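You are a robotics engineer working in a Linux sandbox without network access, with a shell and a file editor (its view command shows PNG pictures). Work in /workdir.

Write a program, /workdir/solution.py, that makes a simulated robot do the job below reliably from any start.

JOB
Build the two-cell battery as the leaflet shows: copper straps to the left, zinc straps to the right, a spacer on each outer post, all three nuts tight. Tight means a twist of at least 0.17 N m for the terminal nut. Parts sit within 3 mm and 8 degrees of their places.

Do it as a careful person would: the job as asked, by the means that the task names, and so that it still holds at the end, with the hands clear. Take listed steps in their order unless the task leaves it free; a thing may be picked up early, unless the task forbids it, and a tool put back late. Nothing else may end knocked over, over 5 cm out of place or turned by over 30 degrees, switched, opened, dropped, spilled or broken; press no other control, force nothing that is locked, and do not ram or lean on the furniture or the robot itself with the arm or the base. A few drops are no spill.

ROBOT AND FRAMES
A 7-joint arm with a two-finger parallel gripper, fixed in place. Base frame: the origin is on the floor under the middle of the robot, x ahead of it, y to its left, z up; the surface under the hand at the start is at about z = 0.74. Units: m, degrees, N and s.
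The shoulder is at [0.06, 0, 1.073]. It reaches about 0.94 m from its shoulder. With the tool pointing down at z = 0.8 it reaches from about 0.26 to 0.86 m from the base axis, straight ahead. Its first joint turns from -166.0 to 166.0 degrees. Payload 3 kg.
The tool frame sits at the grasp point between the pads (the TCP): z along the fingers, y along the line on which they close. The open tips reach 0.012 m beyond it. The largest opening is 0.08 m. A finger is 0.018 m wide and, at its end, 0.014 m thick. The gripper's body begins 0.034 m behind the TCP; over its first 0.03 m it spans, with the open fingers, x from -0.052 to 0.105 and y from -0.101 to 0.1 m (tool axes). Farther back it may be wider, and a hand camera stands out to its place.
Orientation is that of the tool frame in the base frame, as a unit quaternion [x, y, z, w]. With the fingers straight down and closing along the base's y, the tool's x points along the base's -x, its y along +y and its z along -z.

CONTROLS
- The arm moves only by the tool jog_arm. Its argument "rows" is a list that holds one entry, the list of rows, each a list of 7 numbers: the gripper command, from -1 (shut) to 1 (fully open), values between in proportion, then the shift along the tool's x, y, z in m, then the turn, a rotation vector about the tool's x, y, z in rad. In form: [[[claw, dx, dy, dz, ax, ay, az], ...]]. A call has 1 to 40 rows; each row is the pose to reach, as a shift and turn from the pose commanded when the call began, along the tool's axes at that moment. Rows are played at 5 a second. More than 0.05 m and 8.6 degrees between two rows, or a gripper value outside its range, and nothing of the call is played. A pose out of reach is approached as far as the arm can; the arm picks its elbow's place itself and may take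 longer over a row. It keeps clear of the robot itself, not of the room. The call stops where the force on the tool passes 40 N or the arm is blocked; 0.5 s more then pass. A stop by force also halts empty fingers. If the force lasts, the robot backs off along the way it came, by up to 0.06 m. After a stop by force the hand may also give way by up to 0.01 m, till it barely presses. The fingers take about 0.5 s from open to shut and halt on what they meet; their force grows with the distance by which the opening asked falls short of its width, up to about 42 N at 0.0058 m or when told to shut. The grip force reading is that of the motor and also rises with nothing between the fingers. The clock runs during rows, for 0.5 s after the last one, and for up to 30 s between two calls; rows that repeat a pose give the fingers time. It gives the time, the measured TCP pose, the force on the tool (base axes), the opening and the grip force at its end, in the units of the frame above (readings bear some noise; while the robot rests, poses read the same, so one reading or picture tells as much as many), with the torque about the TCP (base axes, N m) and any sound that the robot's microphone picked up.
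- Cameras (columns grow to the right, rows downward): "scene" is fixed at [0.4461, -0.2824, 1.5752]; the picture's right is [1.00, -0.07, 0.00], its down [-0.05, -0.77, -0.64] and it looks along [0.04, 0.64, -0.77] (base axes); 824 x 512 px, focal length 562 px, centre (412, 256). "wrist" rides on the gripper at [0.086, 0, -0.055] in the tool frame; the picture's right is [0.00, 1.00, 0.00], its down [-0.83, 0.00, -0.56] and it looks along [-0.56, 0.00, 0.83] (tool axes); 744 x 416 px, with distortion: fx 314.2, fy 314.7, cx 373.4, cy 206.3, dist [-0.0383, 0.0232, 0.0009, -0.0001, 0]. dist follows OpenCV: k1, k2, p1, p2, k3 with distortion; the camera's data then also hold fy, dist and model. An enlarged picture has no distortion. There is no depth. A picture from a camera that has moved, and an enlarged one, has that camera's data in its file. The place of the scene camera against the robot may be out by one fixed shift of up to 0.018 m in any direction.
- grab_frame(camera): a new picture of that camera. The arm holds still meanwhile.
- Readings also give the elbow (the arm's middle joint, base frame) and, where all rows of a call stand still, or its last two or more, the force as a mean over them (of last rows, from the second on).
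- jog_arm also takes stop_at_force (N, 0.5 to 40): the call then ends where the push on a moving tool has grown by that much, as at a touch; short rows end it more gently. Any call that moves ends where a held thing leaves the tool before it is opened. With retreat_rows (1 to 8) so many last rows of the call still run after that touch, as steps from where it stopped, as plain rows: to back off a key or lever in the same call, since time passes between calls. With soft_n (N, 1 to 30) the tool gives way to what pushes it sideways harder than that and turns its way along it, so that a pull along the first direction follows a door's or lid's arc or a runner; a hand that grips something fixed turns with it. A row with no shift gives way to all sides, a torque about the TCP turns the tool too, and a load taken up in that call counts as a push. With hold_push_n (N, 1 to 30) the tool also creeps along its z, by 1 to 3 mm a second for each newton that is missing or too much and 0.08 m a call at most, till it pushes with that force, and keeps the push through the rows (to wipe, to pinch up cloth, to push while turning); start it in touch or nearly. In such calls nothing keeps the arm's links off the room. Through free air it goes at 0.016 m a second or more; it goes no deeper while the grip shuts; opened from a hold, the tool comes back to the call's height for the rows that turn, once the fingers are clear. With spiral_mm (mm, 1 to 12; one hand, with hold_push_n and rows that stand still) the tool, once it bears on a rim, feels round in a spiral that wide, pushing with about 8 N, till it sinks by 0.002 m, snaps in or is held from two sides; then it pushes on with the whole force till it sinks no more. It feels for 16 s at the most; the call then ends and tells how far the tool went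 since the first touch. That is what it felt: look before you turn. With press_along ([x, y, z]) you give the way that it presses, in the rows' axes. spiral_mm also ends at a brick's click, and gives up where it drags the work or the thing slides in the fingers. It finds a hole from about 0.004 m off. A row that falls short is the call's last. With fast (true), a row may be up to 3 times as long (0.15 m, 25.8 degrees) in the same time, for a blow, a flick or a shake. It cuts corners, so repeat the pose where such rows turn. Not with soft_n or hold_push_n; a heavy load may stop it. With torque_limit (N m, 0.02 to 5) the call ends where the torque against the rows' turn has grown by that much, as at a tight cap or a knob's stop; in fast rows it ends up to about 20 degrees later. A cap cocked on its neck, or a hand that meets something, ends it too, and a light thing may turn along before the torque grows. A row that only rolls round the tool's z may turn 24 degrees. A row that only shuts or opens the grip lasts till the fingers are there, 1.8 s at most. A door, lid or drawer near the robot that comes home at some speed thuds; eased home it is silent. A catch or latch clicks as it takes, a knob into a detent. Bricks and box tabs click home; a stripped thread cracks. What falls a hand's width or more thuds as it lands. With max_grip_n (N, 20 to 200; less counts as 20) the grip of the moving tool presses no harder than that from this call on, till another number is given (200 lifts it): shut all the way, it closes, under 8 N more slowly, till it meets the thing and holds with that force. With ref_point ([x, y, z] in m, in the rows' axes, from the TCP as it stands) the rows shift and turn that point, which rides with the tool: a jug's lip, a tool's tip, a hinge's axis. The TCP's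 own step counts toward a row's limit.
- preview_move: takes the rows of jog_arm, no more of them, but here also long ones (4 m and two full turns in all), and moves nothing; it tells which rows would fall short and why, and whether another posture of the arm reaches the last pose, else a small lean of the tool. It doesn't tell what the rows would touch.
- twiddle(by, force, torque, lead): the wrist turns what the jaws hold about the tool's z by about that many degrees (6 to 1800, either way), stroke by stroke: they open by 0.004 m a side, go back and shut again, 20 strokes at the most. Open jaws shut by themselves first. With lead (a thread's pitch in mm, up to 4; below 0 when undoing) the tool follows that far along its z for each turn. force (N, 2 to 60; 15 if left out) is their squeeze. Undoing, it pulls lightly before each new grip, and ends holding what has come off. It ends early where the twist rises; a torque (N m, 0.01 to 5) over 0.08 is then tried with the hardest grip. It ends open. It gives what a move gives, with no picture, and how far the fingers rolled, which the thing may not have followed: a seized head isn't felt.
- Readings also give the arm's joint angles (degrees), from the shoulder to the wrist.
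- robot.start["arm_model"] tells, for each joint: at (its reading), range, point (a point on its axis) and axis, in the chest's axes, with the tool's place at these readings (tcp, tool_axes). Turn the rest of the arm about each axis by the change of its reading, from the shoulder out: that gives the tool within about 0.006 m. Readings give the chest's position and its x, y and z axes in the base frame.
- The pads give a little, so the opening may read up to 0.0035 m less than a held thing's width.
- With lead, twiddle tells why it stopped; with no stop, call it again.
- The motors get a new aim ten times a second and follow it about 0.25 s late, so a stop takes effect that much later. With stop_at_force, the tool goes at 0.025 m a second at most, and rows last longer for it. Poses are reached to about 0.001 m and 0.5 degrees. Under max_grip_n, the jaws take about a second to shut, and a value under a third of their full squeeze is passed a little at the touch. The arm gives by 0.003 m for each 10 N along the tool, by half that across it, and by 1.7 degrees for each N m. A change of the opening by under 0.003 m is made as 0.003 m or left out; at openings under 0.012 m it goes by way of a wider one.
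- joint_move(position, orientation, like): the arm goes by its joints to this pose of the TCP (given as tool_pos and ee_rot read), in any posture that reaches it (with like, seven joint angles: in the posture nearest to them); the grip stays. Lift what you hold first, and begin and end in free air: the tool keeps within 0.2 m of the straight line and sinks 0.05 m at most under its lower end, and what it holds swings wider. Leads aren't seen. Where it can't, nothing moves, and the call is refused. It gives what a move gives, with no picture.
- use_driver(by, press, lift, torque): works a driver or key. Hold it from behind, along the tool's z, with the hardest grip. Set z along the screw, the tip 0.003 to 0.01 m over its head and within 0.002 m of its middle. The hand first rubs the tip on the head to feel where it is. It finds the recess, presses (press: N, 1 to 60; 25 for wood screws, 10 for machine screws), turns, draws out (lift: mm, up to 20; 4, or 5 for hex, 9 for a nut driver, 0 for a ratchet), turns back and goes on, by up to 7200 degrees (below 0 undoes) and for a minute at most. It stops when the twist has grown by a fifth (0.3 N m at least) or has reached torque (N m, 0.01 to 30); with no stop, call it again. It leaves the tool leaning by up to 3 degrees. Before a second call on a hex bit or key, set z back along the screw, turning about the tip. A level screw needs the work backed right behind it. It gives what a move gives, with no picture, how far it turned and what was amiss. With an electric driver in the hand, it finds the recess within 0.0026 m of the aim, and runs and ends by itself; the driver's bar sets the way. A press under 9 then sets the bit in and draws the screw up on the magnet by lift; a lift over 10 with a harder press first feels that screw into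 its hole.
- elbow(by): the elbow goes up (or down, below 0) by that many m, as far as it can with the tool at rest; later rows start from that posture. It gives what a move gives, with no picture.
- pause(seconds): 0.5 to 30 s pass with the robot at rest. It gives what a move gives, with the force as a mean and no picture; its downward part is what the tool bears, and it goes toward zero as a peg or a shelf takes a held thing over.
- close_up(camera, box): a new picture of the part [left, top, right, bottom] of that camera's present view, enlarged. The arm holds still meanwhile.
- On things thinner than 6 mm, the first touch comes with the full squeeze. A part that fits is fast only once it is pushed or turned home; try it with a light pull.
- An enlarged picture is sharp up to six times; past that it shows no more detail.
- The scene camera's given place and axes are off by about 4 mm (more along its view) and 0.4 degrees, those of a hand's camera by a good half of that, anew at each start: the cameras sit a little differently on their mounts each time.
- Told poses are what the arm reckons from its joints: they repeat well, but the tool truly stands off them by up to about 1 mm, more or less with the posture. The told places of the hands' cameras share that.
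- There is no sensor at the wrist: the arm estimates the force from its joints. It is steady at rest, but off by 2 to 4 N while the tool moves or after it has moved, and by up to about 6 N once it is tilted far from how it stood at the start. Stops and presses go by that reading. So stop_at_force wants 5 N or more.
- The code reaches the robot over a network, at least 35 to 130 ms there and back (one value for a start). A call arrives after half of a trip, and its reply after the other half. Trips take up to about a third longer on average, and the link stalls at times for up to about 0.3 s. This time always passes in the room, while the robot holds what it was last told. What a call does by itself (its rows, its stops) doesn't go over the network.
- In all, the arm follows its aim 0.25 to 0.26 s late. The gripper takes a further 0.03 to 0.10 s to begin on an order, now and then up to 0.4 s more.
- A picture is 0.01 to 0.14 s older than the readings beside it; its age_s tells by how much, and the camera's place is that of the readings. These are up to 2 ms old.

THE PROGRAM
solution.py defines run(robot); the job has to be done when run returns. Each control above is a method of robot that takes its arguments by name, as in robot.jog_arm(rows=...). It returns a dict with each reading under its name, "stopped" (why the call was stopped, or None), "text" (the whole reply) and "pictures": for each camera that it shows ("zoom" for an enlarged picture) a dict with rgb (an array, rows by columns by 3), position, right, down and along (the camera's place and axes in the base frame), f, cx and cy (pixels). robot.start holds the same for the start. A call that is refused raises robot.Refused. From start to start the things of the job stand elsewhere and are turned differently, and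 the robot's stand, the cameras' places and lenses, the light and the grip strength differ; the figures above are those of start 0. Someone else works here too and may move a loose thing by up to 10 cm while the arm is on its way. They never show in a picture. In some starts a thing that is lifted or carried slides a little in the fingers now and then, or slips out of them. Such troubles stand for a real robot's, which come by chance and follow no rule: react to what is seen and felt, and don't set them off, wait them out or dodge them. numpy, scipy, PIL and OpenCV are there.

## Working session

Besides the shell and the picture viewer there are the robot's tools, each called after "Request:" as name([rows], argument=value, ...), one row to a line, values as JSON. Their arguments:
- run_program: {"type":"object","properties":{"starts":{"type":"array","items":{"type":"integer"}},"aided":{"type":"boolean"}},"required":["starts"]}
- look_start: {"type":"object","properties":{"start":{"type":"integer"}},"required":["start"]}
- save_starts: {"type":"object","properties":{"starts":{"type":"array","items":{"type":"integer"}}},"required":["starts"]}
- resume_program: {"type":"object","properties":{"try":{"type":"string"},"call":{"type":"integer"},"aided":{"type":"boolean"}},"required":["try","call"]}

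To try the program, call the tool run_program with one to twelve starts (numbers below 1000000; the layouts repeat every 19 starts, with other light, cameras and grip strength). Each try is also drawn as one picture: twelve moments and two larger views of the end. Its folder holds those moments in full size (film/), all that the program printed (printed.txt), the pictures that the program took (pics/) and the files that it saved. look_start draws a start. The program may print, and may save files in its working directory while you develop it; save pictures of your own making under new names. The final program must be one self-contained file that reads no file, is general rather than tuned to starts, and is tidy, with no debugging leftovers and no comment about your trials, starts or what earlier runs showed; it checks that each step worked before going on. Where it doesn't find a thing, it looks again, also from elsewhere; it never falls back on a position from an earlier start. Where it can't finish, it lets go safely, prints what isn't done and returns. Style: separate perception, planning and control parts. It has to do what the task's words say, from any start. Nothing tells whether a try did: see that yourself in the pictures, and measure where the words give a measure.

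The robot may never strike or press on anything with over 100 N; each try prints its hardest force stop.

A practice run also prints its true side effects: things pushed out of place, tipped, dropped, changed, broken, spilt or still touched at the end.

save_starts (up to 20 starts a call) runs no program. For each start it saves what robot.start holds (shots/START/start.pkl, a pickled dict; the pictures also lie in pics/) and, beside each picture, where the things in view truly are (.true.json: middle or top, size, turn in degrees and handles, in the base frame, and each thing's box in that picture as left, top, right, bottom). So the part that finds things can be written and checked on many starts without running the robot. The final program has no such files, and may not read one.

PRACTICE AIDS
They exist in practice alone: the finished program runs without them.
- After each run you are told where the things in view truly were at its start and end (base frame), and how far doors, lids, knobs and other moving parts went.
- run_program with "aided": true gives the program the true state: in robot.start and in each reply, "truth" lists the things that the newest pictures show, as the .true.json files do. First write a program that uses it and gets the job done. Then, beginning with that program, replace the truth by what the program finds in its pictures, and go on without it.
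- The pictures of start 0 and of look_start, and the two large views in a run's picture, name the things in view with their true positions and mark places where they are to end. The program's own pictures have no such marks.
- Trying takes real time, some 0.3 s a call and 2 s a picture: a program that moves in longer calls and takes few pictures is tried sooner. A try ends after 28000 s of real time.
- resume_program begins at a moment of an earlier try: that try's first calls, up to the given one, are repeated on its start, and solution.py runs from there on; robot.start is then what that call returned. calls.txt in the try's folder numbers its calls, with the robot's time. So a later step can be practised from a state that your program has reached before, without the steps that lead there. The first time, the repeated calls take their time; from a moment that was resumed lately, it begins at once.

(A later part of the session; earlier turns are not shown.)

```bash
cd /workdir; cat dev/src/10_geometry.py dev/src/20_shapes.py dev/src/25_scene.py
```

```text
"""Builds the two-cell battery: jars, copper sleeves, pots, spacers, zinc rods, nuts.

Every thing is described by a few tubes and boxes. Perception matches the edges of
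these shapes to pictures of the wrist camera, planning picks grasps and regrasps that
keep the hand clear of them, and control carries the moves out and checks each step.
Lengths are in metres, angles in degrees, poses are 4 x 4 matrices.
"""
import itertools
from contextlib import suppress
from dataclasses import dataclass, field, replace
from functools import cache, cached_property

import cv2
import numpy as np
from scipy.optimize import least_squares
from scipy.spatial.transform import Rotation, Slerp

# ======================================================================================
# Geometry
# ======================================================================================

EX, EY, UP = np.eye(3)


def unit(v):
    return v / np.maximum(np.linalg.norm(v, axis=-1, keepdims=True), 1e-12)


def heading(angle):
    a = np.radians(angle)
    return np.stack([np.cos(a), np.sin(a), np.zeros_like(a)], axis=-1)


def bearing(v):
    return np.degrees(np.arctan2(v[..., 1], v[..., 0]))


def wrap(angle, middle=0.0):
    return (angle - middle + 180.0) % 360.0 - 180.0 + middle


def turn(axis, angle):
    """Rotation matrices about an axis, for one angle or an array of them."""
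    return Rotation.from_rotvec(np.multiply.outer(np.radians(angle), axis)).as_matrix()


def pose(position=(0.0, 0.0, 0.0), rotation=np.eye(3)):
    position, rotation = np.asarray(position, float), np.asarray(rotation, float)
    T = np.zeros(np.broadcast_shapes(position.shape[:-1], rotation.shape[:-2]) + (4, 4))
    T[..., :3, :3], T[..., :3, 3], T[..., 3, 3] = rotation, position, 1.0
    return T


def invert(T):
    return np.linalg.inv(T)


def apply(T, points):
    """Points (n, 3), or one point, carried by one pose or by a stack of poses."""
    points = np.asarray(points, T.dtype)
    if points.ndim == 1:
        return T[..., :3, :3] @ points + T[..., :3, 3]
    return points @ np.swapaxes(T[..., :3, :3], -1, -2) + T[..., None, :3, 3]


def shifted(T, offset):
    return pose(T[..., :3, 3] + offset, T[..., :3, :3])


def at_height(T, z):
    return shifted(T, UP * (z - T[2, 3]))


def lean(T):
    """Angle between the z axis of a pose and the upward direction."""
    return np.degrees(np.arccos(np.clip(T[..., 2, 2], -1.0, 1.0)))


def span(a, b):
    return np.linalg.norm((np.asarray(a) - b)[..., :2], axis=-1)


def grid(*axes):
    return np.stack(np.meshgrid(*axes, indexing="ij"), axis=-1).reshape(-1, len(axes))


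def steps(low, high, step):
    return np.linspace(low, high, int(np.ceil((high - low) / step - 1e-9)) + 1)


# ======================================================================================
# The shapes of the kit
# ======================================================================================

def slab(start, ray, low, high):
    """The stretch of each ray that lies between two bounds."""
    ray = np.where(np.abs(ray) < 1e-9, 1e-9, ray)
    a, b = (low - start) / ray, (high - start) / ray
    return np.minimum(a, b), np.maximum(a, b)


def shared(*stretches):
    """The length that stretches of rays have in common, from just past their start."""
    begins, ends = zip(*stretches)
    return np.maximum(np.min(ends, axis=0) - np.maximum(np.max(begins, axis=0), 3e-4), 0.0)


@dataclass
class Tube:
    """Upright tube, or a solid cylinder if it has no bore. A floor closes the bore.

    Bevel and sink are the chamfers of its outer and inner rims.
    """
    material: str
    radius: float
    low: float
    high: float
    bore: float = 0.0
    floor: float = 0.0
    x: float = 0.0
    bevel: float = 0.0
    sink: float = 0.0

    @property
    def middle(self):
        return np.array([self.x, 0.0, (self.low + self.high) / 2])

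    def distance(self, p):
        """Signed distance to the outer hull."""
        side = np.hypot(p[..., 0] - self.x, p[..., 1]) - self.radius
        end = np.maximum(self.low - p[..., 2], p[..., 2] - self.high)
        outside = np.hypot(np.maximum(side, 0), np.maximum(end, 0))
        return outside + np.minimum(np.maximum(side, end), 0)

    def blocks(self, start, ray):
        """Which rays of sight run through the wall."""
        if self.material == "glass":
            return np.zeros(len(start), bool)
        flat, way = start[:, :2] - [self.x, 0.0], ray[:, :2]
        speed = (way ** 2).sum(axis=1) + 1e-12
        nearest = -(flat * way).sum(axis=1) / speed
        gap = ((flat + way * nearest[:, None]) ** 2).sum(axis=1)
        outer, inner = (np.sqrt(np.maximum(r * r - gap, 0.0) / speed)
                        for r in (self.radius, self.bore))
        cut = max(self.bevel, self.sink)
        solid = slab(start[:, 2], ray[:, 2], self.low + cut, self.high - cut)
        hollow = slab(start[:, 2], ray[:, 2], self.low + max(cut, self.floor), self.high - cut)
        return (shared(solid, (nearest - outer, nearest + outer))
                - shared(hollow, (nearest - inner, nearest + inner))) > 3e-4

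    def ring(self, radius, z, count):
        out = heading(np.arange(count) * 360.0 / count)
        return out * radius + [self.x, 0.0, z], out

    def edges(self, step):
        """Rows of point, tangent and the normals of the two faces that meet there."""
        corners = []
        for z, up in ((self.high, 1), (self.low, -1)):
            rims = [(self.radius, self.bevel, 1)]
            if self.bore and (up > 0 or not self.floor):
                rims.append((self.bore, self.sink, -1))
            for radius, cut, side in rims:
                if cut:
                    corners.append((radius - side * cut, z, (0, up), (side, up)))
                    corners.append((radius, z - up * cut, (side, up), (side, 0)))
                else:
                    corners.append((radius, z, (0, up), (side, 0)))
        rows = []
        for radius, z, *normals in corners:
            p, out = self.ring(radius, z, max(10, int(6.3 * radius / step)))
            faces = [unit(side * out + up * UP) for side, up in normals]
            rows.append(np.stack([p, np.cross(UP, out), *faces], axis=1))
        return np.concatenate(rows)

    def outline(self, eye, step):
        """The two lines along which the side is seen edge-on, for one eye or many."""
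        to_eye = (eye - [self.x, 0.0, 0.0]) * [1, 1, 0]
        far = np.maximum(np.linalg.norm(to_eye, axis=-1, keepdims=True), 1e-6)
        c = np.minimum(self.radius / far, 1.0)
        toward, across = to_eye / far * c, np.cross(UP, to_eye / far) * np.sqrt(1 - c * c)
        count = int((self.high - self.low) / step)
        z = self.low + (self.high - self.low) * (np.arange(count) + 0.5) / max(count, 1)
        axis = np.outer(z, UP) + [self.x, 0.0, 0.0]
        return np.concatenate([axis + self.radius * (toward + s * across)[..., None, :]
                               for s in (1, -1)], axis=-2)

    def core(self, step):
        """A few points inside the wall."""
        levels = np.clip(round((self.high - self.low) / step), 1, 5)
        heights = self.low + (self.high - self.low) * (np.arange(levels) + 0.5) / levels
        return np.concatenate([self.ring((self.radius + self.bore) / 2, z, 5)[0] for z in heights])

    def hull(self, step):
        rings = [(self.radius, z) for z in steps(self.low, self.high, step)]
        rings += itertools.product(steps(0.0, self.radius, step)[:-1], (self.low, self.high))
        return np.concatenate([self.ring(r, z, 1 + int(6.3 * r / step))[0] for r, z in rings])


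@dataclass
class Box:
    material: str
    low: tuple
    high: tuple

    @property
    def middle(self):
        return np.add(self.low, self.high) / 2

    def distance(self, p):
        q = np.maximum(np.subtract(self.low, p), np.subtract(p, self.high))
        return np.linalg.norm(np.maximum(q, 0), axis=-1) + np.minimum(q.max(axis=-1), 0)

    def blocks(self, start, ray):
        begins, ends = slab(start, ray, np.array(self.low), np.array(self.high))
        return shared(*zip(begins.T, ends.T)) > 3e-4

    def edges(self, step):
        rows, axes = [], np.eye(3)
        for a, sb, sc in itertools.product(range(3), (-1, 1), (-1, 1)):
            b, c = (a + 1) % 3, (a + 2) % 3
            count = int((self.high[a] - self.low[a]) / step)
            for k in range(count):
                p = np.where(sb * axes[b] + sc * axes[c] > 0, self.high, self.low)
                p[a] += (self.high[a] - self.low[a]) * (k + 0.5) / count
                rows.append([p, axes[a], sb * axes[b], sc * axes[c]])
        return np.array(rows).reshape(-1, 4, 3)

    def outline(self, eye, step):
        return np.zeros(eye.shape[:-1] + (0, 3))

    def core(self, step):
        size = np.subtract(self.high, self.low)
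        counts = np.clip(np.round(size / min(step, size.max() / 4)), 1, 4)
        return self.low + size * grid(*[(np.arange(n) + 0.5) / n for n in counts])

    def hull(self, step):
        p = grid(*[steps(a, b, step) for a, b in zip(self.low, self.high)])
        return p[self.distance(p) > -1e-6]


@dataclass(eq=False)
class Shape:
    """A rigid thing: origin under its axis, z up, x toward its strap if it has one.

    The first piece is the body. Fine edges are sampled at the given step. Mark is the
    index of the piece whose colour is the easiest to spot.
    """
    name: str
    pieces: list
    step: float
    lug: Tube = None
    mark: int = 0

    @property
    def body(self):
        return self.pieces[0]

    @property
    def middle(self):
        return self.body.middle

    @cached_property
    def hull(self):
        return np.concatenate([piece.hull(4 * self.step) for piece in self.pieces])

    @cached_property
    def skin(self):
        return np.concatenate([piece.hull(0.0025) for piece in self.pieces]).astype(np.float32)

    @cached_property
    def size(self):
        return np.linalg.norm(self.hull - self.middle, axis=1).max()

    @cached_property
    def fine_edges(self):
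        return self.edges(self.step)

    @cached_property
    def coarse_edges(self):
        return self.edges(4 * self.step)

    @cached_property
    def cores(self):
        """For each material, points that lie within it."""
        materials = dict.fromkeys(piece.material for piece in self.pieces)
        return {m: np.concatenate([p.core(12 * self.step) for p in self.pieces if p.material == m])
                for m in materials}

    @property
    def round(self):
        return isinstance(self.body, Tube) and not self.lug

    def edges(self, step):
        """The edges of all pieces, but for those that are buried in another piece."""
        rows = []
        for piece in self.pieces:
            edges = piece.edges(step)
            beside = edges[:, 0] + 3e-4 * (edges[:, 2] + edges[:, 3])
            gaps = [other.distance(beside) for other in self.pieces if other is not piece]
            rows.append(edges[np.min(gaps + [np.ones(len(edges))], axis=0) > 0])
        return np.concatenate(rows)

    def blocks(self, start, ray):
        return np.any([piece.blocks(start, ray) for piece in self.pieces], axis=0)

    def distance(self, p):
        return np.min([piece.distance(p) for piece in self.pieces], axis=0)


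def lug_at(top):
    return Tube("brass", 0.009, top - 0.004, top, bore=0.0034, sink=0.0008, x=STRAP_REACH)


TABLE_Z = 0.74
POST_PITCH, STRAP_REACH = 0.100, 0.050
THREAD, THREAD_LEAD = 0.006, 0.001
BASE_TOP, SEAT_TOP, FLANGE_TOP, STUD_TOP = 0.012, 0.0226, 0.102, 0.121

SLEEVE_LUG, ROD_LUG = lug_at(0.090), lug_at(0.090)
JAR = Shape("jar", [Tube("glass", 0.0294, 0.0, 0.058, bore=0.0276, floor=0.004)], 0.002)
SLEEVE = Shape("copper sleeve", [
    Tube("copper", 0.0244, 0.0, 0.070, bore=0.0236),
    Box("copper", (0.0233, -0.006, 0.070), (0.0245, 0.006, 0.0886)),
    Box("copper", (0.0233, -0.006, 0.0873), (0.0420, 0.006, 0.0886)),
    SLEEVE_LUG], 0.0015, lug=SLEEVE_LUG)
POT = Shape("porous pot", [Tube("clay", 0.017, 0.0, 0.082, bore=0.014, floor=0.004,
                                bevel=0.0015, sink=0.0015)], 0.0015)
ROD = Shape("zinc rod", [
    Tube("steel", 0.007, 0.0, 0.105, bevel=0.001),
    Box("steel", (0.006, -0.005, 0.0873), (0.042, 0.005, 0.0886)),
    ROD_LUG], 0.0012, lug=ROD_LUG, mark=2)
SPACER = Shape("spacer", [Tube("steel", 0.010, 0.0, 0.004, bore=0.0034, sink=0.0008)], 0.0008)
NUT = Shape("nut", [
    Tube("brass", 0.0115, 0.004, 0.014, bore=0.0033, bevel=0.001),
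    Tube("brass", 0.008, 0.0, 0.004, bore=0.0033)], 0.0008)

PARTS = (JAR, SLEEVE, POT, ROD, SPACER, NUT)

POST_PIECES = [Tube("brass", 0.010, FLANGE_TOP - 0.005, FLANGE_TOP),
               Tube("brass", 0.003, FLANGE_TOP, STUD_TOP, bevel=0.001),
               Tube("black", 0.009, BASE_TOP, FLANGE_TOP - 0.005)]
POST = Shape("post", POST_PIECES, 0.0008)
BASE = Shape("base", [
    Box("dark wood", (-0.1446, -0.0496, 0.0), (0.1446, 0.0496, BASE_TOP)),
    Box("red", (-0.118, -0.045, BASE_TOP), (-0.082, -0.027, BASE_TOP + 0.0002)),
    *[Tube("black", 0.036, BASE_TOP, SEAT_TOP, bore=0.032, x=x) for x in (-0.05, 0.05)],
    *[Tube(t.material, t.radius, t.low, t.high, x=x * POST_PITCH, bevel=t.bevel)
      for t in POST_PIECES for x in (-1, 0, 1)]], 0.002)
BOARD = Shape("parts board", [
    Box("wood", (-0.125, -0.024, 0.0), (0.125, 0.024, 0.008)),
    *[Box("pedestal", (x - 0.005, -0.020, 0.008), (x + 0.005, 0.020, 0.016))
      for x in (0.05, 0.10)]], 0.003)
BLOCK = Shape("rod block", [Box("wood", (-0.05, -0.05, 0.0), (0.05, 0.05, 0.04))], 0.003)
BLOCK_HOLES = np.array([(-0.025, -0.026, 0.005), (-0.025, 0.026, 0.005)])
LEAFLET = Shape("leaflet", [Box("print", (0.0, -0.21, 0.0), (0.001, 0.21, 0.326))], 0.005)
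LEAFLET_LEAN = 35.6


# ======================================================================================
# What is known of the scene
# ======================================================================================

@dataclass(eq=False)
class Thing:
    shape: Shape
    pose: np.ndarray
    settled: bool = False
    regrasped: bool = False


@dataclass
class Scene:
    """The table's origin is the middle of its near edge, and its x points away."""
    table: np.ndarray
    table_size: np.ndarray
    things: list = field(default_factory=list)

    def all(self, shape):
        return [thing for thing in self.things if thing.shape is shape]

    def besides(self, *left_out):
        return [(t.shape, t.pose) for t in self.things if t not in left_out]


class Ground:
    """Height map of the table and what stands on it, widened by several margins.

    Whatever clears the map can also be lifted straight up. Beyond the table there may
    be walls, except on the robot's side.
    """
    CELL = 0.002
    MARGINS = np.array([0.002, 0.004, 0.008, 0.014, 0.022], np.float32)

    def __init__(self, scene, without=()):
        self.frame = invert(scene.table @ pose((-0.2, -0.7, 0.0)))
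        heights = np.full((int(1.2 / self.CELL), int(1.4 / self.CELL)), 2.0, np.float32)
        self.shape = heights.shape
        depth, half = scene.table_size / [1, 2]
        heights[:round((0.2 + depth) / self.CELL),
                round((0.7 - half) / self.CELL):round((0.7 + half) / self.CELL)] = TABLE_Z
        heights[:round(0.17 / self.CELL)] = TABLE_Z
        for thing in scene.things:
            if thing not in without:
                points = apply(thing.pose, thing.shape.skin)
                np.maximum.at(heights.ravel(), self.cells(points), points[:, 2])
        discs = [cv2.getStructuringElement(cv2.MORPH_ELLIPSE, (2 * round(m / self.CELL) + 1,) * 2)
                 for m in self.MARGINS]
        self.maps = np.stack([cv2.dilate(heights, disc).ravel() for disc in discs], axis=1)

    def cells(self, points):
        frame = self.frame.astype(points.dtype)
        xy = (points[..., :2] @ frame[:2, :2].T + frame[:2, 3]) / self.CELL
        row, column = (np.clip(xy[..., k].astype(np.int32), 0, self.shape[k] - 1) for k in (0, 1))
        return row * self.shape[1] + column

    def height(self, points, level=0):
        return self.maps[self.cells(points), level]

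    def headroom(self, T, points):
        """For each pose and margin, the least height of the points over the map."""
        room = []
        for first in range(0, len(T), 128):
            placed = apply(T[first:first + 128].astype(np.float32), points)
            room.append((placed[..., 2:] - self.maps[self.cells(placed)]).min(axis=1))
        return np.concatenate(room)
```

```bash
cd /workdir; cat dev/src/30_vision.py
```

```text
# ======================================================================================
# Perception: pictures, and matching shapes to them
# ======================================================================================

# A tint is log(R/G), log(B/G), counted from that of the table top. The tints of a material
# lie within some width of a line between two ends.
TINTS = {
    "table": ((-0.02, 0.02), (0.01, -0.01), 0.045),
    "brass": ((0.20, -0.50), (0.42, -1.05), 0.10),
    "copper": ((0.50, -0.33), (0.90, -0.70), 0.08),
    "clay": ((0.20, -0.20), (0.24, -0.26), 0.045),
    "steel": ((0.09, -0.09), (0.16, -0.18), 0.05),
    "paper": ((0.11, -0.11), (0.16, -0.16), 0.05),
    "wood": ((0.33, -0.38), (0.46, -0.54), 0.06),
    "dark wood": ((0.28, -0.15), (0.45, -0.32), 0.06),
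    "red": ((0.55, -0.12), (1.10, -0.17), 0.09),
}
DIRECTIONS = 8
FAIR = 0.48


class Camera:
    """What has been learnt about the wrist camera: its seat and its colour cast."""

    def __init__(self):
        self.seat = pose()
        self.cast = np.zeros(2, np.float32)


class View:
    """One undistorted picture. Hidden marks the pixels that the fingers cover."""

    def __init__(self, picture, camera, fingers=()):
        self.rgb = np.asarray(picture["rgb"], np.uint8)
        axes = np.column_stack([picture["right"], picture["down"], picture["along"]])
        self.told = pose(picture["position"], Rotation.from_matrix(axes).as_matrix())
        self.f = float(picture["f"])
        self.centre = np.array([picture["cx"], picture["cy"]], np.float32) - 0.5
        self.camera = camera
        self.height, self.width = self.rgb.shape[:2]
        self.hidden = np.zeros((self.height, self.width), np.uint8)
        for corners in fingers:
            uv = np.clip(self.project(corners)[0], -1e4, 1e4).astype(np.int32)
            cv2.fillConvexPoly(self.hidden, cv2.convexHull(uv), 1)
        self.maps = {}

    @property
    def pose(self):
        return self.told @ self.camera.seat

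    @property
    def eye(self):
        return self.pose[:3, 3]

    def pixels(self, local):
        depth = np.maximum(local[..., 2], 1e-3)
        return local[..., :2] * (self.f / depth)[..., None] + self.centre, depth

    def project(self, points):
        return self.pixels(apply(invert(self.pose), points))

    def cells(self, uv):
        """Flat pixel indices, and whether the scene shows there."""
        u, v = np.rint(uv[..., 0]), np.rint(uv[..., 1])
        inside = (u >= 2) & (u < self.width - 2) & (v >= 2) & (v < self.height - 2)
        index = np.where(inside, v * self.width + u, 0).astype(np.int32)
        return index, inside & (self.hidden.ravel()[index] == 0)

    @property
    def logs(self):
        return np.log(cv2.GaussianBlur(self.rgb.astype(np.float32), (0, 0), 0.7) + 8.0)

    @cached_property
    def tint(self):
        logs = self.logs
        return cv2.GaussianBlur(logs[..., ::2] - logs[..., 1:2], (0, 0), 0.7)

    @cached_property
    def slopes(self):
        """Colour gradients along u and v, in units of the picture's own noise."""
        channels = np.dstack([self.logs.mean(axis=2), self.tint])
        du, dv = (cv2.Sobel(channels, cv2.CV_32F, *d, scale=0.125) for d in ((1, 0), (0, 1)))
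        noise = np.median(np.linalg.norm(du[::3, ::3], axis=2))
        return du / (2.5 * noise + 0.004), dv / (2.5 * noise + 0.004)

    def edge_strength(self, du, dv, nu, nv):
        across, along = du * nu + dv * nv, du * nv - dv * nu
        across, along = (np.sqrt(np.einsum("...c,...c", g, g)) for g in (across, along))
        return np.maximum(across - along, 0.0)

    def edge_map(self, spread):
        """For each direction of an edge's normal: is there one within spread pixels?"""
        if spread not in self.maps:
            disc = cv2.getStructuringElement(cv2.MORPH_ELLIPSE, (2 * spread + 1,) * 2)
            layers = []
            for nu, nv, _ in heading(np.arange(DIRECTIONS) * 180.0 / DIRECTIONS).tolist():
                strength = self.edge_strength(*self.slopes, nu, nv)
                layer = cv2.dilate(strength ** 2 / (strength ** 2 + 4.0), disc)
                layers.append(cv2.GaussianBlur(layer, (0, 0), 0.5 * spread + 0.3))
            layers = np.maximum(np.array(layers) - 0.5 * np.mean(layers, axis=0), 0.0)
            self.maps[spread] = (255 * layers).astype(np.uint8).reshape(DIRECTIONS, -1)
        return self.maps[spread]

    def likeness(self, material):
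        """How much each pixel looks like the material, from 0 to 255."""
        if material not in self.maps:
            first, last, width = map(np.float32, TINTS[material])
            line, off = last - first, self.tint - self.camera.cast - first
            off -= np.clip(off @ line / (line @ line), 0, 1)[..., None] * line
            far = (off[..., 0] ** 2 + off[..., 1] ** 2) / width ** 2
            self.maps[material] = (255 / (1 + far ** 2)).astype(np.uint8)
        return self.maps[material]


@dataclass
class Fit:
    pose: np.ndarray
    quality: float
    seen: float


def visible_edges(shape, T, view, others):
    """Points and tangents, in the base frame, of the edges that the view shows."""
    eye = apply(invert(T), view.eye)
    rows = shape.fine_edges
    rays = unit(eye - rows[:, 0])
    rows = rows[np.einsum("nkc,nc->nk", rows[:, 2:], rays).max(axis=1) > 0.05]
    sides = np.concatenate([piece.outline(eye, shape.step) for piece in shape.pieces])
    points = apply(T, np.concatenate([rows[:, 0], sides]))
    tangents = np.concatenate([rows[:, 1], np.tile(UP, (len(sides), 1))]) @ T[:3, :3].T
    shown = view.cells(view.project(points)[0])[1]
    total = len(points)
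    points, tangents = points[shown], tangents[shown]
    rays = unit(view.eye - points)
    free = np.ones(len(points), bool)
    for other, place in [(shape, T), *others]:
        to_other = apply(place, other.middle) - points
        if (np.linalg.norm(np.cross(to_other, rays), axis=1) < other.size).any():
            free &= ~other.blocks(apply(invert(place), points), rays @ place[:3, :3])
    return points[free], tangents[free], free.sum() / max(total, 1)


def edge_candidates(view, points, tangents, pivot, reach, keep=5):
    """Looks across each edge point for edges in the picture.

    Gives their offsets and weights, the size of a pixel, and how a small shift and a
    turn about the pivot move the point across its edge. All lengths are metres there.
    """
    uv, depth = view.project(points)
    along = unit(view.project(points + 1e-4 * tangents)[0] - uv)
    normal = np.column_stack([along[:, 1], -along[:, 0]])
    pixel = depth / view.f
    slant = -np.einsum("nc,nc->n", normal, uv - view.centre) / view.f
    across = np.column_stack([normal, slant]) @ view.pose[:3, :3].T
    jacobian = np.hstack([across, np.cross(points - pivot, across)])
    half = int(np.clip(reach / np.median(pixel), 3, 90))
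    offsets = np.arange(-half, half + 1, dtype=np.float32)
    where = (uv[:, None] + normal[:, None] * offsets[:, None]).astype(np.float32)
    du, dv = (cv2.remap(s, where, None, cv2.INTER_LINEAR) for s in view.slopes)
    strength = view.edge_strength(du, dv, normal[:, None, :1], normal[:, None, 1:])
    strength *= view.cells(where)[1]
    a, b, c = strength[:, :-2], strength[:, 1:-1], strength[:, 2:]
    weight = np.where((b > a) & (b >= c), b ** 2 / (b ** 2 + 2.0), 0.0)
    exact = offsets[1:-1] + np.clip(0.5 * (a - c) / np.minimum(a - 2 * b + c, -1e-6), -1, 1)
    best = np.argsort(-weight, axis=1)[:, :keep]
    return (np.take_along_axis(exact, best, 1) * pixel[:, None],
            np.take_along_axis(weight, best, 1), pixel, jacobian)


def fit_shape(shape, guess, views, slack, reach, frame=np.eye(3), others=(), pivot=None):
    """Moves a shape till its edges lie on those of the pictures.

    Slack holds the expected errors of the guess: three shifts and three turns along the
    axes of the frame, about the pivot. Reach is how far off an edge may be at first.
    """
    pivot = shape.middle if pivot is None else pivot
    root = np.kron(np.eye(2), frame) * np.r_[slack[:3], np.radians(slack[3:])]
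    prior = np.linalg.inv(root @ root.T)
    random = np.random.default_rng(0)
    T, moved, quality, seen = guess, np.zeros(6), 0.0, 0.0
    for width, starts in ((reach, 40), (reach / 2.5, 12), (reach / 6, 1), (0.0, 0)):
        centre = apply(T, pivot)
        edges = [(v, *visible_edges(shape, T, v, others)) for v in views]
        found = [edge_candidates(v, p, t, centre, width) for v, p, t, _ in edges if len(p) > 5]
        if not found:
            return Fit(guess, 0.0, 0.0)
        offset, weight, pixel, J = (np.concatenate(column) for column in zip(*found))
        sharp = np.hypot(0.6 * pixel, 0.00008)[:, None]
        if not starts:
            quality = (weight * np.exp(-0.125 * (offset / sharp) ** 2)).max(axis=1).mean()
            seen = sum(share for *_, share in edges)
            break
        x = random.normal(size=(starts, 6)) @ root.T
        x *= np.minimum(1.0, 0.4 * width / np.sqrt(((x @ J.T) ** 2).mean(axis=1)))[:, None]
        x[0] = 0.0
        for blur in width * np.array([0.25, 0.17, 0.12, 0.08, 0.05, 0.03, 0.015, 0.0, 0.0]):
            sigma = np.hypot(sharp, blur)
            miss = offset - (x @ J.T)[..., None]
            vote = weight * np.exp(-0.5 * (miss / sigma) ** 2)
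            mass = vote.sum(axis=2) + 0.15
            scale = 0.3 / (mass * sigma[:, 0] ** 2)
            H = np.einsum("kn,ni,nj->kij", (mass - 0.15) * scale, J, J, optimize=True) + prior
            g = ((vote * miss).sum(axis=2) * scale) @ J - (x + moved) @ prior
            x += np.linalg.solve(H, g[..., None])[..., 0]
        cost = 0.5 * np.einsum("ki,ij,kj->k", x + moved, prior, x + moved)
        step = x[np.argmax(0.3 * np.log(mass).sum(axis=1) - cost)]
        moved += step
        R = Rotation.from_rotvec(step[3:]).as_matrix()
        T = pose(centre + step[:3] - R @ centre, R) @ T
    return Fit(T, float(quality), float(seen))


def calibrate(camera, base, views, rounds=2):
    """Finds the camera's true seat from views of the base. Gives the base's pose, or None."""
    marks = []
    for view in views:
        fit = fit_shape(BASE, base, [view], (0.003, 0.003, 0.003, 0.5, 0.5, 0.8), 0.009)
        if fit.quality > 0.4:
            points = visible_edges(BASE, fit.pose, view, ())[0][::5]
            marks.append((view, apply(invert(fit.pose), points), view.project(points)[0]))
    if len(marks) < 3:
        return None

    def poses(x):
        x = x * [*[0.002] * 3, *[0.004] * 3, 0.02, 0.02, 0.0003, 5.0]
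        seat = pose(x[:3], Rotation.from_rotvec(x[3:6]).as_matrix())
        return seat, at_height(base, TABLE_Z) @ pose(x[6:9], turn(UP, x[9]))

    def misses(x):
        seat, place = poses(x)
        rows = [x]
        for view, local, seen in marks:
            uv, depth = view.pixels(apply(invert(view.told @ seat) @ place, local))
            miss = (uv - seen) * depth[:, None] / view.f
            rows.append(miss.ravel() / (0.0001 * np.sqrt(len(local))))
        return np.concatenate(rows)

    camera.seat, base = poses(least_squares(misses, np.zeros(10), diff_step=1e-3).x)
    return base if rounds == 1 else calibrate(camera, base, views, rounds - 1)
```

```bash
cd /workdir; cat dev/src/35_search.py dev/src/40_planning.py
```

```text
# ======================================================================================
# Perception: finding the table and the things on it
# ======================================================================================

def blue_pixels(view):
    blueness = cv2.GaussianBlur(view.tint[..., 1] - view.tint[..., 0], (0, 0), 2.0)
    return (blueness > np.percentile(blueness, 90) - 0.11) & (view.hidden == 0)


def find_table(views):
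    """The rectangle round the blue table top, as an empty scene. None if there is none."""
    cell = 0.005
    ticks = np.arange(-1.3, 1.3, cell)
    floor = grid(ticks, ticks, [TABLE_Z])
    blue = np.zeros(len(floor), bool)
    for view in views:
        uv, depth = view.project(floor)
        index, shown = view.cells(uv)
        blue |= shown & (depth > 0.05) & blue_pixels(view).ravel()[index]
    mask = cv2.morphologyEx(blue.reshape(len(ticks), -1).astype(np.uint8), cv2.MORPH_OPEN,
                            np.ones((3, 3), np.uint8))
    count, labels, stats, _ = cv2.connectedComponentsWithStats(
        cv2.dilate(mask, np.ones((19, 19), np.uint8)))
    if count < 2:
        return None
    top = floor[((labels == 1 + stats[1:, cv2.CC_STAT_AREA].argmax()) & (mask > 0)).ravel()]
    middle, size, angle = cv2.minAreaRect(top[:, :2].astype(np.float32))
    middle = np.r_[middle, 0.0]
    quarters = round((bearing(middle) - angle) / 90.0)
    size, angle = np.roll(size, quarters) + cell, angle + 90.0 * quarters
    return Scene(pose(middle - heading(angle) * size[0] / 2, turn(UP, angle)), size)


def in_pieces(function, poses, size=2000):
    return np.concatenate([function(poses[k:k + size]) for k in range(0, len(poses), size)])


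def colour_match(cores, poses, views):
    """For a stack of poses: how much the views show each material at its points."""
    total, weight = np.zeros(len(poses)), np.zeros(len(poses))
    for view in views:
        relative = (invert(view.pose) @ poses).astype(np.float32)
        for material in [material for material in cores if material in TINTS]:
            index, shown = view.cells(view.pixels(apply(relative, cores[material]))[0])
            total += (view.likeness(material).ravel()[index] * shown).mean(axis=1)
            weight += shown.mean(axis=1)
    return total / 255 / (weight + 0.3)


def edge_match(shape, poses, views, tolerance, most=60):
    """For a stack of poses: how well the views show the shape's edges near there."""
    edges = shape.coarse_edges[::1 + len(shape.coarse_edges) // most].astype(np.float32)
    total, weight = np.zeros(len(poses)), np.zeros(len(poses))
    for view in views:
        uv, depth = view.project(apply(poses, shape.middle))
        margin = view.f * shape.size / depth
        near = (np.abs(uv - view.centre) < view.centre.max() + margin[:, None]).all(axis=1)
        if not near.any():
            continue
        relative = (invert(view.pose) @ poses[near]).astype(np.float32)
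        eye = -np.einsum("nji,nj->ni", relative[:, :3, :3], relative[:, :3, 3])
        facing = np.any([eye @ edges[:, k].T > (edges[:, k] * edges[:, 0]).sum(axis=1)
                         for k in (2, 3)], axis=0)
        sides = shape.body.outline(eye, 6 * shape.step).astype(np.float32)
        points = np.concatenate([apply(relative, edges[:, 0]), apply(relative, sides)], axis=1)
        tangents = np.concatenate([edges[:, 1], np.tile(np.float32(UP), (sides.shape[1], 1))])
        t = tangents @ np.swapaxes(relative[:, :3, :3], 1, 2)
        du, dv = (t[..., k] * points[..., 2] - t[..., 2] * points[..., k] for k in (0, 1))
        direction = np.rint(np.arctan2(du, -dv) * (DIRECTIONS / np.pi)).astype(int) % DIRECTIONS
        index, shown = view.cells(view.pixels(points)[0])
        facing = np.hstack([facing, np.ones(sides.shape[:2], bool)])
        spread = tolerance * view.f / np.median(depth[near])
        found = view.edge_map(2 if spread < 3.2 else 5)[direction, index]
        count = np.maximum(facing.sum(axis=1), 1)
        total[near] += (found * (shown & facing)).sum(axis=1) / count
        weight[near] += (shown & facing).sum(axis=1) / count
    return total / 255 / (weight + 0.5)


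def clashes(shape, poses, scene):
    """Which poses would put the shape's body inside a thing that is already known."""
    core = shape.cores[shape.body.material]
    inside = np.zeros((len(poses), len(core)), bool)
    for other, place in scene.besides():
        near = np.linalg.norm(apply(poses, shape.middle) - apply(place, other.middle),
                              axis=1) < shape.size + other.size
        nests = getattr(other.body, "bore", 0.0) > getattr(shape.body, "radius", 1.0)
        if near.any() and not nests:
            inside[near] |= other.distance(apply(invert(place) @ poses[near], core)) < 0.0005
    return inside.mean(axis=1) > 0.45


def distinct(shape, poses, scores, count, apart):
    """Indices of the best poses that differ from one another by some distance."""
    marks = [shape.middle, 2 * shape.middle] + ([] if shape.round else [shape.size * EX])
    marks, chosen, scores = apply(poses, np.array(marks)), [], scores.copy()
    while len(chosen) < count and scores.max() > 0:
        chosen.append(scores.argmax())
        scores[np.linalg.norm(marks - marks[chosen[-1]], axis=2).max(axis=1) < apart] = 0
    return chosen


def colour_at(piece, points, views):
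    """How much the views show the piece's colour round each of the points."""
    total, seen = np.zeros(len(points)), np.full(len(points), 0.3)
    breadth = np.median(np.ptp(piece.hull(0.01), axis=0))
    for view in views:
        uv, depth = view.project(points)
        index, shown = view.cells(uv)
        if shown.any():
            blur = 1 + int(0.6 * breadth * view.f / np.median(depth[shown]))
            total += cv2.blur(view.likeness(piece.material), (blur, blur)).ravel()[index] * shown
            seen += shown
    return total / 255 / seen


def resting_poses(shape, stance, spots, views, tolerance, most):
    """Poses of a shape that rests in the stance, turned any way, on some of the spots."""
    turns = np.arange(0.0, 360.0, np.degrees(min(1.6 * tolerance / shape.size, 0.8)))
    rotations = turn(UP, [0.0] if shape.round and abs(stance[2, 2]) > 0.99 else turns) @ stance
    mark = shape.pieces[shape.mark]
    places = spots - UP * ((shape.hull - mark.middle) @ stance[2]).min()
    if mark.material in TINTS:
        colour = colour_at(mark, places, views)
        best = np.argsort(-colour)[:most // len(rotations)]
        places = places[best[colour[best] > 0.08]]
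    return pose(places[:, None] - rotations @ mark.middle, rotations).reshape(-1, 4, 4)


def guesses(shape, stances, spots, views, scene, tolerance, count):
    """The most likely rough poses of a shape."""
    poses = np.concatenate([resting_poses(shape, stance, spots, views, tolerance,
                                          100000 // len(stances)) for stance in stances])
    if not len(poses):
        return []
    first = in_pieces(lambda T: edge_match(shape, T, views, tolerance, most=24) if shape is JAR
                      else colour_match(shape.cores, T, views), poses)
    poses = poses[np.argsort(-first)[:15000]]
    poses = poses[~clashes(shape, poses, scene)][:5000]
    if not len(poses):
        return []
    scores = in_pieces(lambda T: edge_match(shape, T, views, tolerance, most=100)
                       * (0.3 + colour_match(shape.cores, T, views)), poses)
    return poses[distinct(shape, poses, scores, count, 0.5 * shape.size)]


def find_leaflet(views, scene):
    """The leaflet faces the robot and leans back. Its white margin borders on the table."""
    half, stance = LEAFLET.body.high[1], turn(EY, LEAFLET_LEAN)
    across, up = np.linspace(-half + 0.01, half - 0.01, 8), np.linspace(0.02, 0.14, 3)
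    margin = np.r_[grid([0.0], across, [0.007]), grid([0.0], [0.007 - half, half - 0.007], up)]
    border = np.r_[grid([0.0], across, [-0.012]), grid([0.0], [-0.012 - half, half + 0.012], [0.02])]
    depth, width = scene.table_size
    places = grid(np.arange(0.2, depth, 0.008), np.arange(half - width / 2, width / 2 - half, 0.008),
                  [TABLE_Z])
    poses = scene.table @ pose(places[:, None], turn(UP, np.arange(-30.0, 31.0, 2.0)) @ stance)
    poses = poses.reshape(-1, 4, 4)
    scores = in_pieces(lambda T: colour_match({"paper": margin}, T, views)
                       * colour_match({"table": border}, T, views), poses)
    if scores.max() < 0.2:
        return None
    return Thing(LEAFLET, poses[scores.argmax()])


def upright(T, pivot):
    """The pose stood upright by the least turn about a point of the thing."""
    axis = unit(np.cross(T[:3, 2], UP))
    R = turn(axis, lean(T)) @ T[:3, :3]
    return pose(apply(T, pivot) - R @ pivot, R)


def best_views(shape, T, views, count):
    """The views that show the most of a thing, and largest."""
    def worth(view):
        uv, depth = view.project(apply(T, shape.hull[::7]))
        return view.cells(uv)[1].mean() ** 2 * view.f / np.median(depth)
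    return sorted(views, key=worth, reverse=True)[:count]


def locate(shape, guess, views, others, error=0.003):
    """Refines a rough pose. A thing counts as level unless a leaning pose fits clearly better."""
    views = best_views(shape, guess, views, 4)
    yaw = np.degrees(error / shape.size) if not shape.round else 0.01
    level = Fit(guess, 0.0, 0.0)
    if lean(guess) < 30:
        level = fit_shape(shape, upright(guess, shape.middle), views,
                          (error, error, 0.0005, 0.1, 0.1, yaw), 3 * error, others=others)
        if shape not in PARTS:
            return level
    tilt = np.degrees(min(error / shape.size, 0.2))
    free = fit_shape(shape, guess, views, (error, error, 0.003, tilt, tilt, tilt), 3 * error,
                     others=others)
    return free if free.quality > level.quality + 0.05 else level


def locate_held(shape, tool, hold, view, others):
    """Refines a part's pose in the fingers. It can slide and turn, but only along the pads."""
    fits = []
    for shift, angle in ((0.002, 4.0), (0.005, 12.0)):
        slack = (shift, 0.0005, 1.3 * shift, 0.7, angle, 1.5 * angle)
        fits.append(fit_shape(shape, tool @ hold, [view], slack, 4 * shift, tool[:3, :3], others,
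                              pivot=invert(hold)[:3, 3]))
        if fits[-1].quality > 0.62:
            break
    return max(fits, key=lambda fit: fit.quality)


def stances(shape, anyhow):
    """How a thing may rest: as it is put out for the job, or anyhow after a fall."""
    if not anyhow:
        return turn(EY, [0.0, 25.0, 90.0] if shape is NUT else [0.0])
    if shape.round:
        return turn(EY, [0.0, 25.0] if shape is SPACER else [0, 25, 65, 90, 115, 155, 180])
    roll = np.degrees(np.arccos((shape.body.radius - shape.lug.radius) / STRAP_REACH))
    rolls = np.r_[roll, -roll, np.arange(0.0, 360.0, 45.0)]
    return np.concatenate([turn(EY, [0.0, 180.0]), turn(EY, 90.0) @ turn(UP, rolls),
                           *[turn(EY, tilt) @ turn(UP, rolls[:2]) for tilt in (65.0, 115.0)]])


def search(shape, views, scene, near=None, anyhow=False, count=5):
    """Fits of the shape to the views, the best first. Near is a point and a radius."""
    tolerance = 0.003 if shape in PARTS else 0.007
    depth, width = scene.table_size
    spots = apply(scene.table, grid(np.arange(0.0, depth, 1.4 * tolerance),
                                    np.arange(-width / 2, width / 2, 1.4 * tolerance), [TABLE_Z]))
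    if near:
        spots = spots[span(spots, near[0]) < near[1]]
    if shape in (NUT, SPACER) or anyhow:
        supports = Ground(scene, [t for t in scene.things if t.shape not in (BASE, BOARD, BLOCK)])
        raised = np.column_stack([spots[:, :2], supports.height(spots, 2 if shape is ROD else 0)])
        spots = np.r_[spots, raised[np.abs(raised[:, 2] - TABLE_Z - 0.025) < 0.02]]
    elif shape is ROD:
        spots[:, 2] += BLOCK_HOLES[0, 2]
    rough = guesses(shape, stances(shape, anyhow), spots, views, scene, tolerance, count)
    fits = [locate(shape, T, views, scene.besides(), tolerance) for T in rough]
    fits = [fit for fit in fits if fit.quality > FAIR and fit.seen > 0.5]
    return sorted(fits, key=lambda fit: -fit.quality * (
        1.0 + colour_match(shape.cores, fit.pose[None], views)[0]))


# ======================================================================================
# Planning: reach, clearance, routes, places to look from
# ======================================================================================

SHOULDER = np.array([0.06, 0.0, 1.073])
ARM_STRETCH, WRIST_OFFSET, WRIST_TO_TOOL = 0.719, 0.088, 0.207
ROLL_MIDDLE, ROLL_RANGE = 45.0, 154.0
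MOST_TILT = 56.0
WIDEST = 0.08
PAD_HALF, PAD_BACK, PAD_TIP = 0.009, -0.008, 0.012
CAMERA_MOUNT = pose((0.086, 0.0, -0.055), turn(EY, -34.2) @ turn(UP, 90.0))
FIELD_OF_VIEW = np.array([1.1, 0.62])
CARRY_Z = TABLE_Z + 0.14
BACK_OFF = 0.055

HAND = [Box("hand", (-0.022, -0.102, -0.060), (0.022, 0.102, -0.034)),
        Box("hand", (-0.031, -0.102, -0.105), (0.031, 0.102, -0.060)),
        Box("hand", (-0.052, -0.018, -0.090), (-0.022, 0.018, -0.044)),
        Box("hand", (0.070, -0.017, -0.110), (0.107, 0.017, -0.048)),
        Box("hand", (0.022, -0.017, -0.110), (0.070, 0.017, -0.075))]
WRIST = Tube("hand", 0.058, -0.26, -0.105)
HAND_POINTS = np.concatenate([box.hull(0.011) for box in HAND] + [WRIST.hull(0.02)])


def fingers(shut, wide):
    """Boxes that hold the fingers at all openings from shut to wide."""
    boxes = []
    for half, inner, outer, back, front in ((PAD_HALF, 0.0, 0.0145, PAD_BACK, PAD_TIP),
                                            (0.0100, 0.004, 0.022, -0.020, PAD_BACK),
                                            (0.0110, 0.006, 0.028, -0.036, -0.020)):
        near, far = shut / 2 + inner, wide / 2 + outer
        boxes += [Box("hand", (-half, near, back), (half, far, front)),
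                  Box("hand", (-half, -far, back), (half, -near, front))]
    return boxes


@cache
def finger_points(shut, wide, step):
    return np.concatenate([box.hull(step) for box in fingers(shut, wide)])


def hand_rotation(yaw, pitch=0.0):
    """Fingers down, camera looking along yaw; pitch swings the fingers that way too."""
    return turn(UP, yaw) @ turn(EY, -np.asarray(pitch, float)) @ np.diag([-1.0, 1.0, -1.0])


def azimuth(point):
    return bearing(point - SHOULDER)


def backed_off(T, distance=BACK_OFF):
    return T @ pose((0.0, 0.0, -distance))


def swing_and_yaw(T):
    """The hand's swing away from straight down, and its yaw within the wrist's range."""
    z = T[..., :3, 2]
    swing = unit(np.cross(z, UP)) * np.arccos(np.clip(-z[..., 2:], -1.0, 1.0))
    level = Rotation.from_rotvec(-swing).as_matrix() @ T[..., :3, :3]
    return swing, wrap(bearing(-level[..., 0]), azimuth(T[..., :3, 3]) + ROLL_MIDDLE)


def posture_cost(T, steady=False):
    """How awkward a stack of tool poses is for the arm; infinite if out of reach.

    Where the hand has to be steady, its tilt counts double.
    """
    z, place = T[:, :3, 2], T[:, :3, 3]
    flange = place - WRIST_TO_TOOL * z - SHOULDER
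    axial = (flange * z).sum(axis=1)
    radial = np.linalg.norm(flange - axial[:, None] * z, axis=1)
    spare = ARM_STRETCH - np.hypot(axial, radial - WRIST_OFFSET)
    roll = np.abs(swing_and_yaw(T)[1] - azimuth(place) - ROLL_MIDDLE)
    tilt = 180.0 - lean(T)
    cost = ((1 + steady) * (tilt / 35.0) ** 2 + 2.0 * np.maximum(1.0 - spare / 0.02, 0.0) ** 2
            + 0.2 * (roll / ROLL_RANGE) ** 2 + np.maximum(roll - 135.0, 0.0) / 15.0)
    cramped = (span(place, SHOULDER) < 0.25) | ((span(flange, 0.0) < 0.33) & (tilt > 35.0))
    barred = cramped | (spare < 0.002) | (roll > ROLL_RANGE) | (tilt > MOST_TILT)
    return np.where(barred, np.inf, cost)


def crowding(T, ground, shut, wide):
    """How tight it is for the hand at a stack of poses; infinite if it would hit."""
    tips = finger_points(shut, wide, 0.005)
    tight_tips = ground.headroom(T, tips) < [0.0002, 0.001, 0.0015, 0.0015, 0.0015]
    tight_body = ground.headroom(T, HAND_POINTS) < [0.0, 0.002, 0.005, 0.009, 0.014]
    cost = tight_tips @ [0.0, 1.0, 0.3, 0.1, 0.0] + tight_body @ [0.0, 0.0, 1.0, 0.4, 0.15]
    return np.where(tight_tips[:, 0] | tight_body[:, 1], np.inf, cost)


def blend(start, goal, shares, turns):
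    """Poses between two, with separate progress for the place and for the rotation."""
    (swing0, yaw0), (swing1, yaw1) = swing_and_yaw(start), swing_and_yaw(goal)
    swing = Rotation.from_rotvec(swing0 + np.outer(turns, swing1 - swing0)).as_matrix()
    place = start[:3, 3] + np.outer(shares, goal[:3, 3] - start[:3, 3])
    return pose(place, swing @ hand_rotation(yaw0 + turns * (yaw1 - yaw0)))


def route(start, goal, scene, ground, load=np.zeros((0, 3))):
    """Legs that go up, across and down, clear of all things. None if there is no way."""
    points = np.concatenate([HAND_POINTS, finger_points(0.0, WIDEST, 0.01), load])
    s = np.linspace(0.0, 1.0, 61)
    detour = apply(scene.table, (0.15, 0.0, 0.0)) - (start[:3, 3] + goal[:3, 3]) / 2
    ways = []
    for bow, (begin, end) in itertools.product((0.0, 0.5, 1.0), ((0, 1), (0, 0.5), (0.5, 1))):
        path = blend(start, goal, s, np.clip((s - begin) / (end - begin), 0.0, 1.0))
        path = shifted(path, bow * np.outer(np.sin(np.pi * s), detour * [1, 1, 0]))
        over_parts = CARRY_Z - apply(path, points)[..., 2].min(axis=1)
        over_ground = 0.012 - ground.headroom(path, points)[:, 2]
        need = path[:, 2, 3] + np.maximum(over_parts, over_ground)
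        need = np.minimum(np.maximum.accumulate(need), np.maximum.accumulate(need[::-1])[::-1])
        path[:, 2, 3] = np.maximum(need, path[:, 2, 3])
        if path[:, 2, 3].max() < 1.35 and np.isfinite(posture_cost(path[3:-3])).all():
            ways.append((path[:, 2, 3].max() + 0.05 * bow, len(ways), path))
            if over_ground.max() < over_parts.max() + 0.02:
                break
    if not ways:
        return None
    path = min(ways)[2]
    return [np.array([start, path[0]]), path, np.array([path[-1], goal])]


def vantage(point, distance, ground, yaw=None, slant=15.0):
    """A free tool pose from which the camera looks at the point, near that yaw and slant."""
    yaw = azimuth(point) if yaw is None else yaw
    turns, slants = grid(np.arange(-180.0, 180.0, 15.0), np.arange(0.0, 61.0, 7.5)).T
    eye = hand_rotation(yaw + turns, slants - 34.2) @ CAMERA_MOUNT[:3, :3]
    T = pose(point - distance * eye[..., 2], eye) @ invert(CAMERA_MOUNT)
    cost = 0.3 * posture_cost(T) + np.abs(turns) / 40.0 + np.abs(slants - slant) / 10.0
    points = np.concatenate([HAND_POINTS, finger_points(0.0, WIDEST, 0.01)])
    cost[ground.headroom(T, points)[:, -1] < 0.02] = np.inf
    return T[cost.argmin()] if np.isfinite(cost.min()) else None
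```

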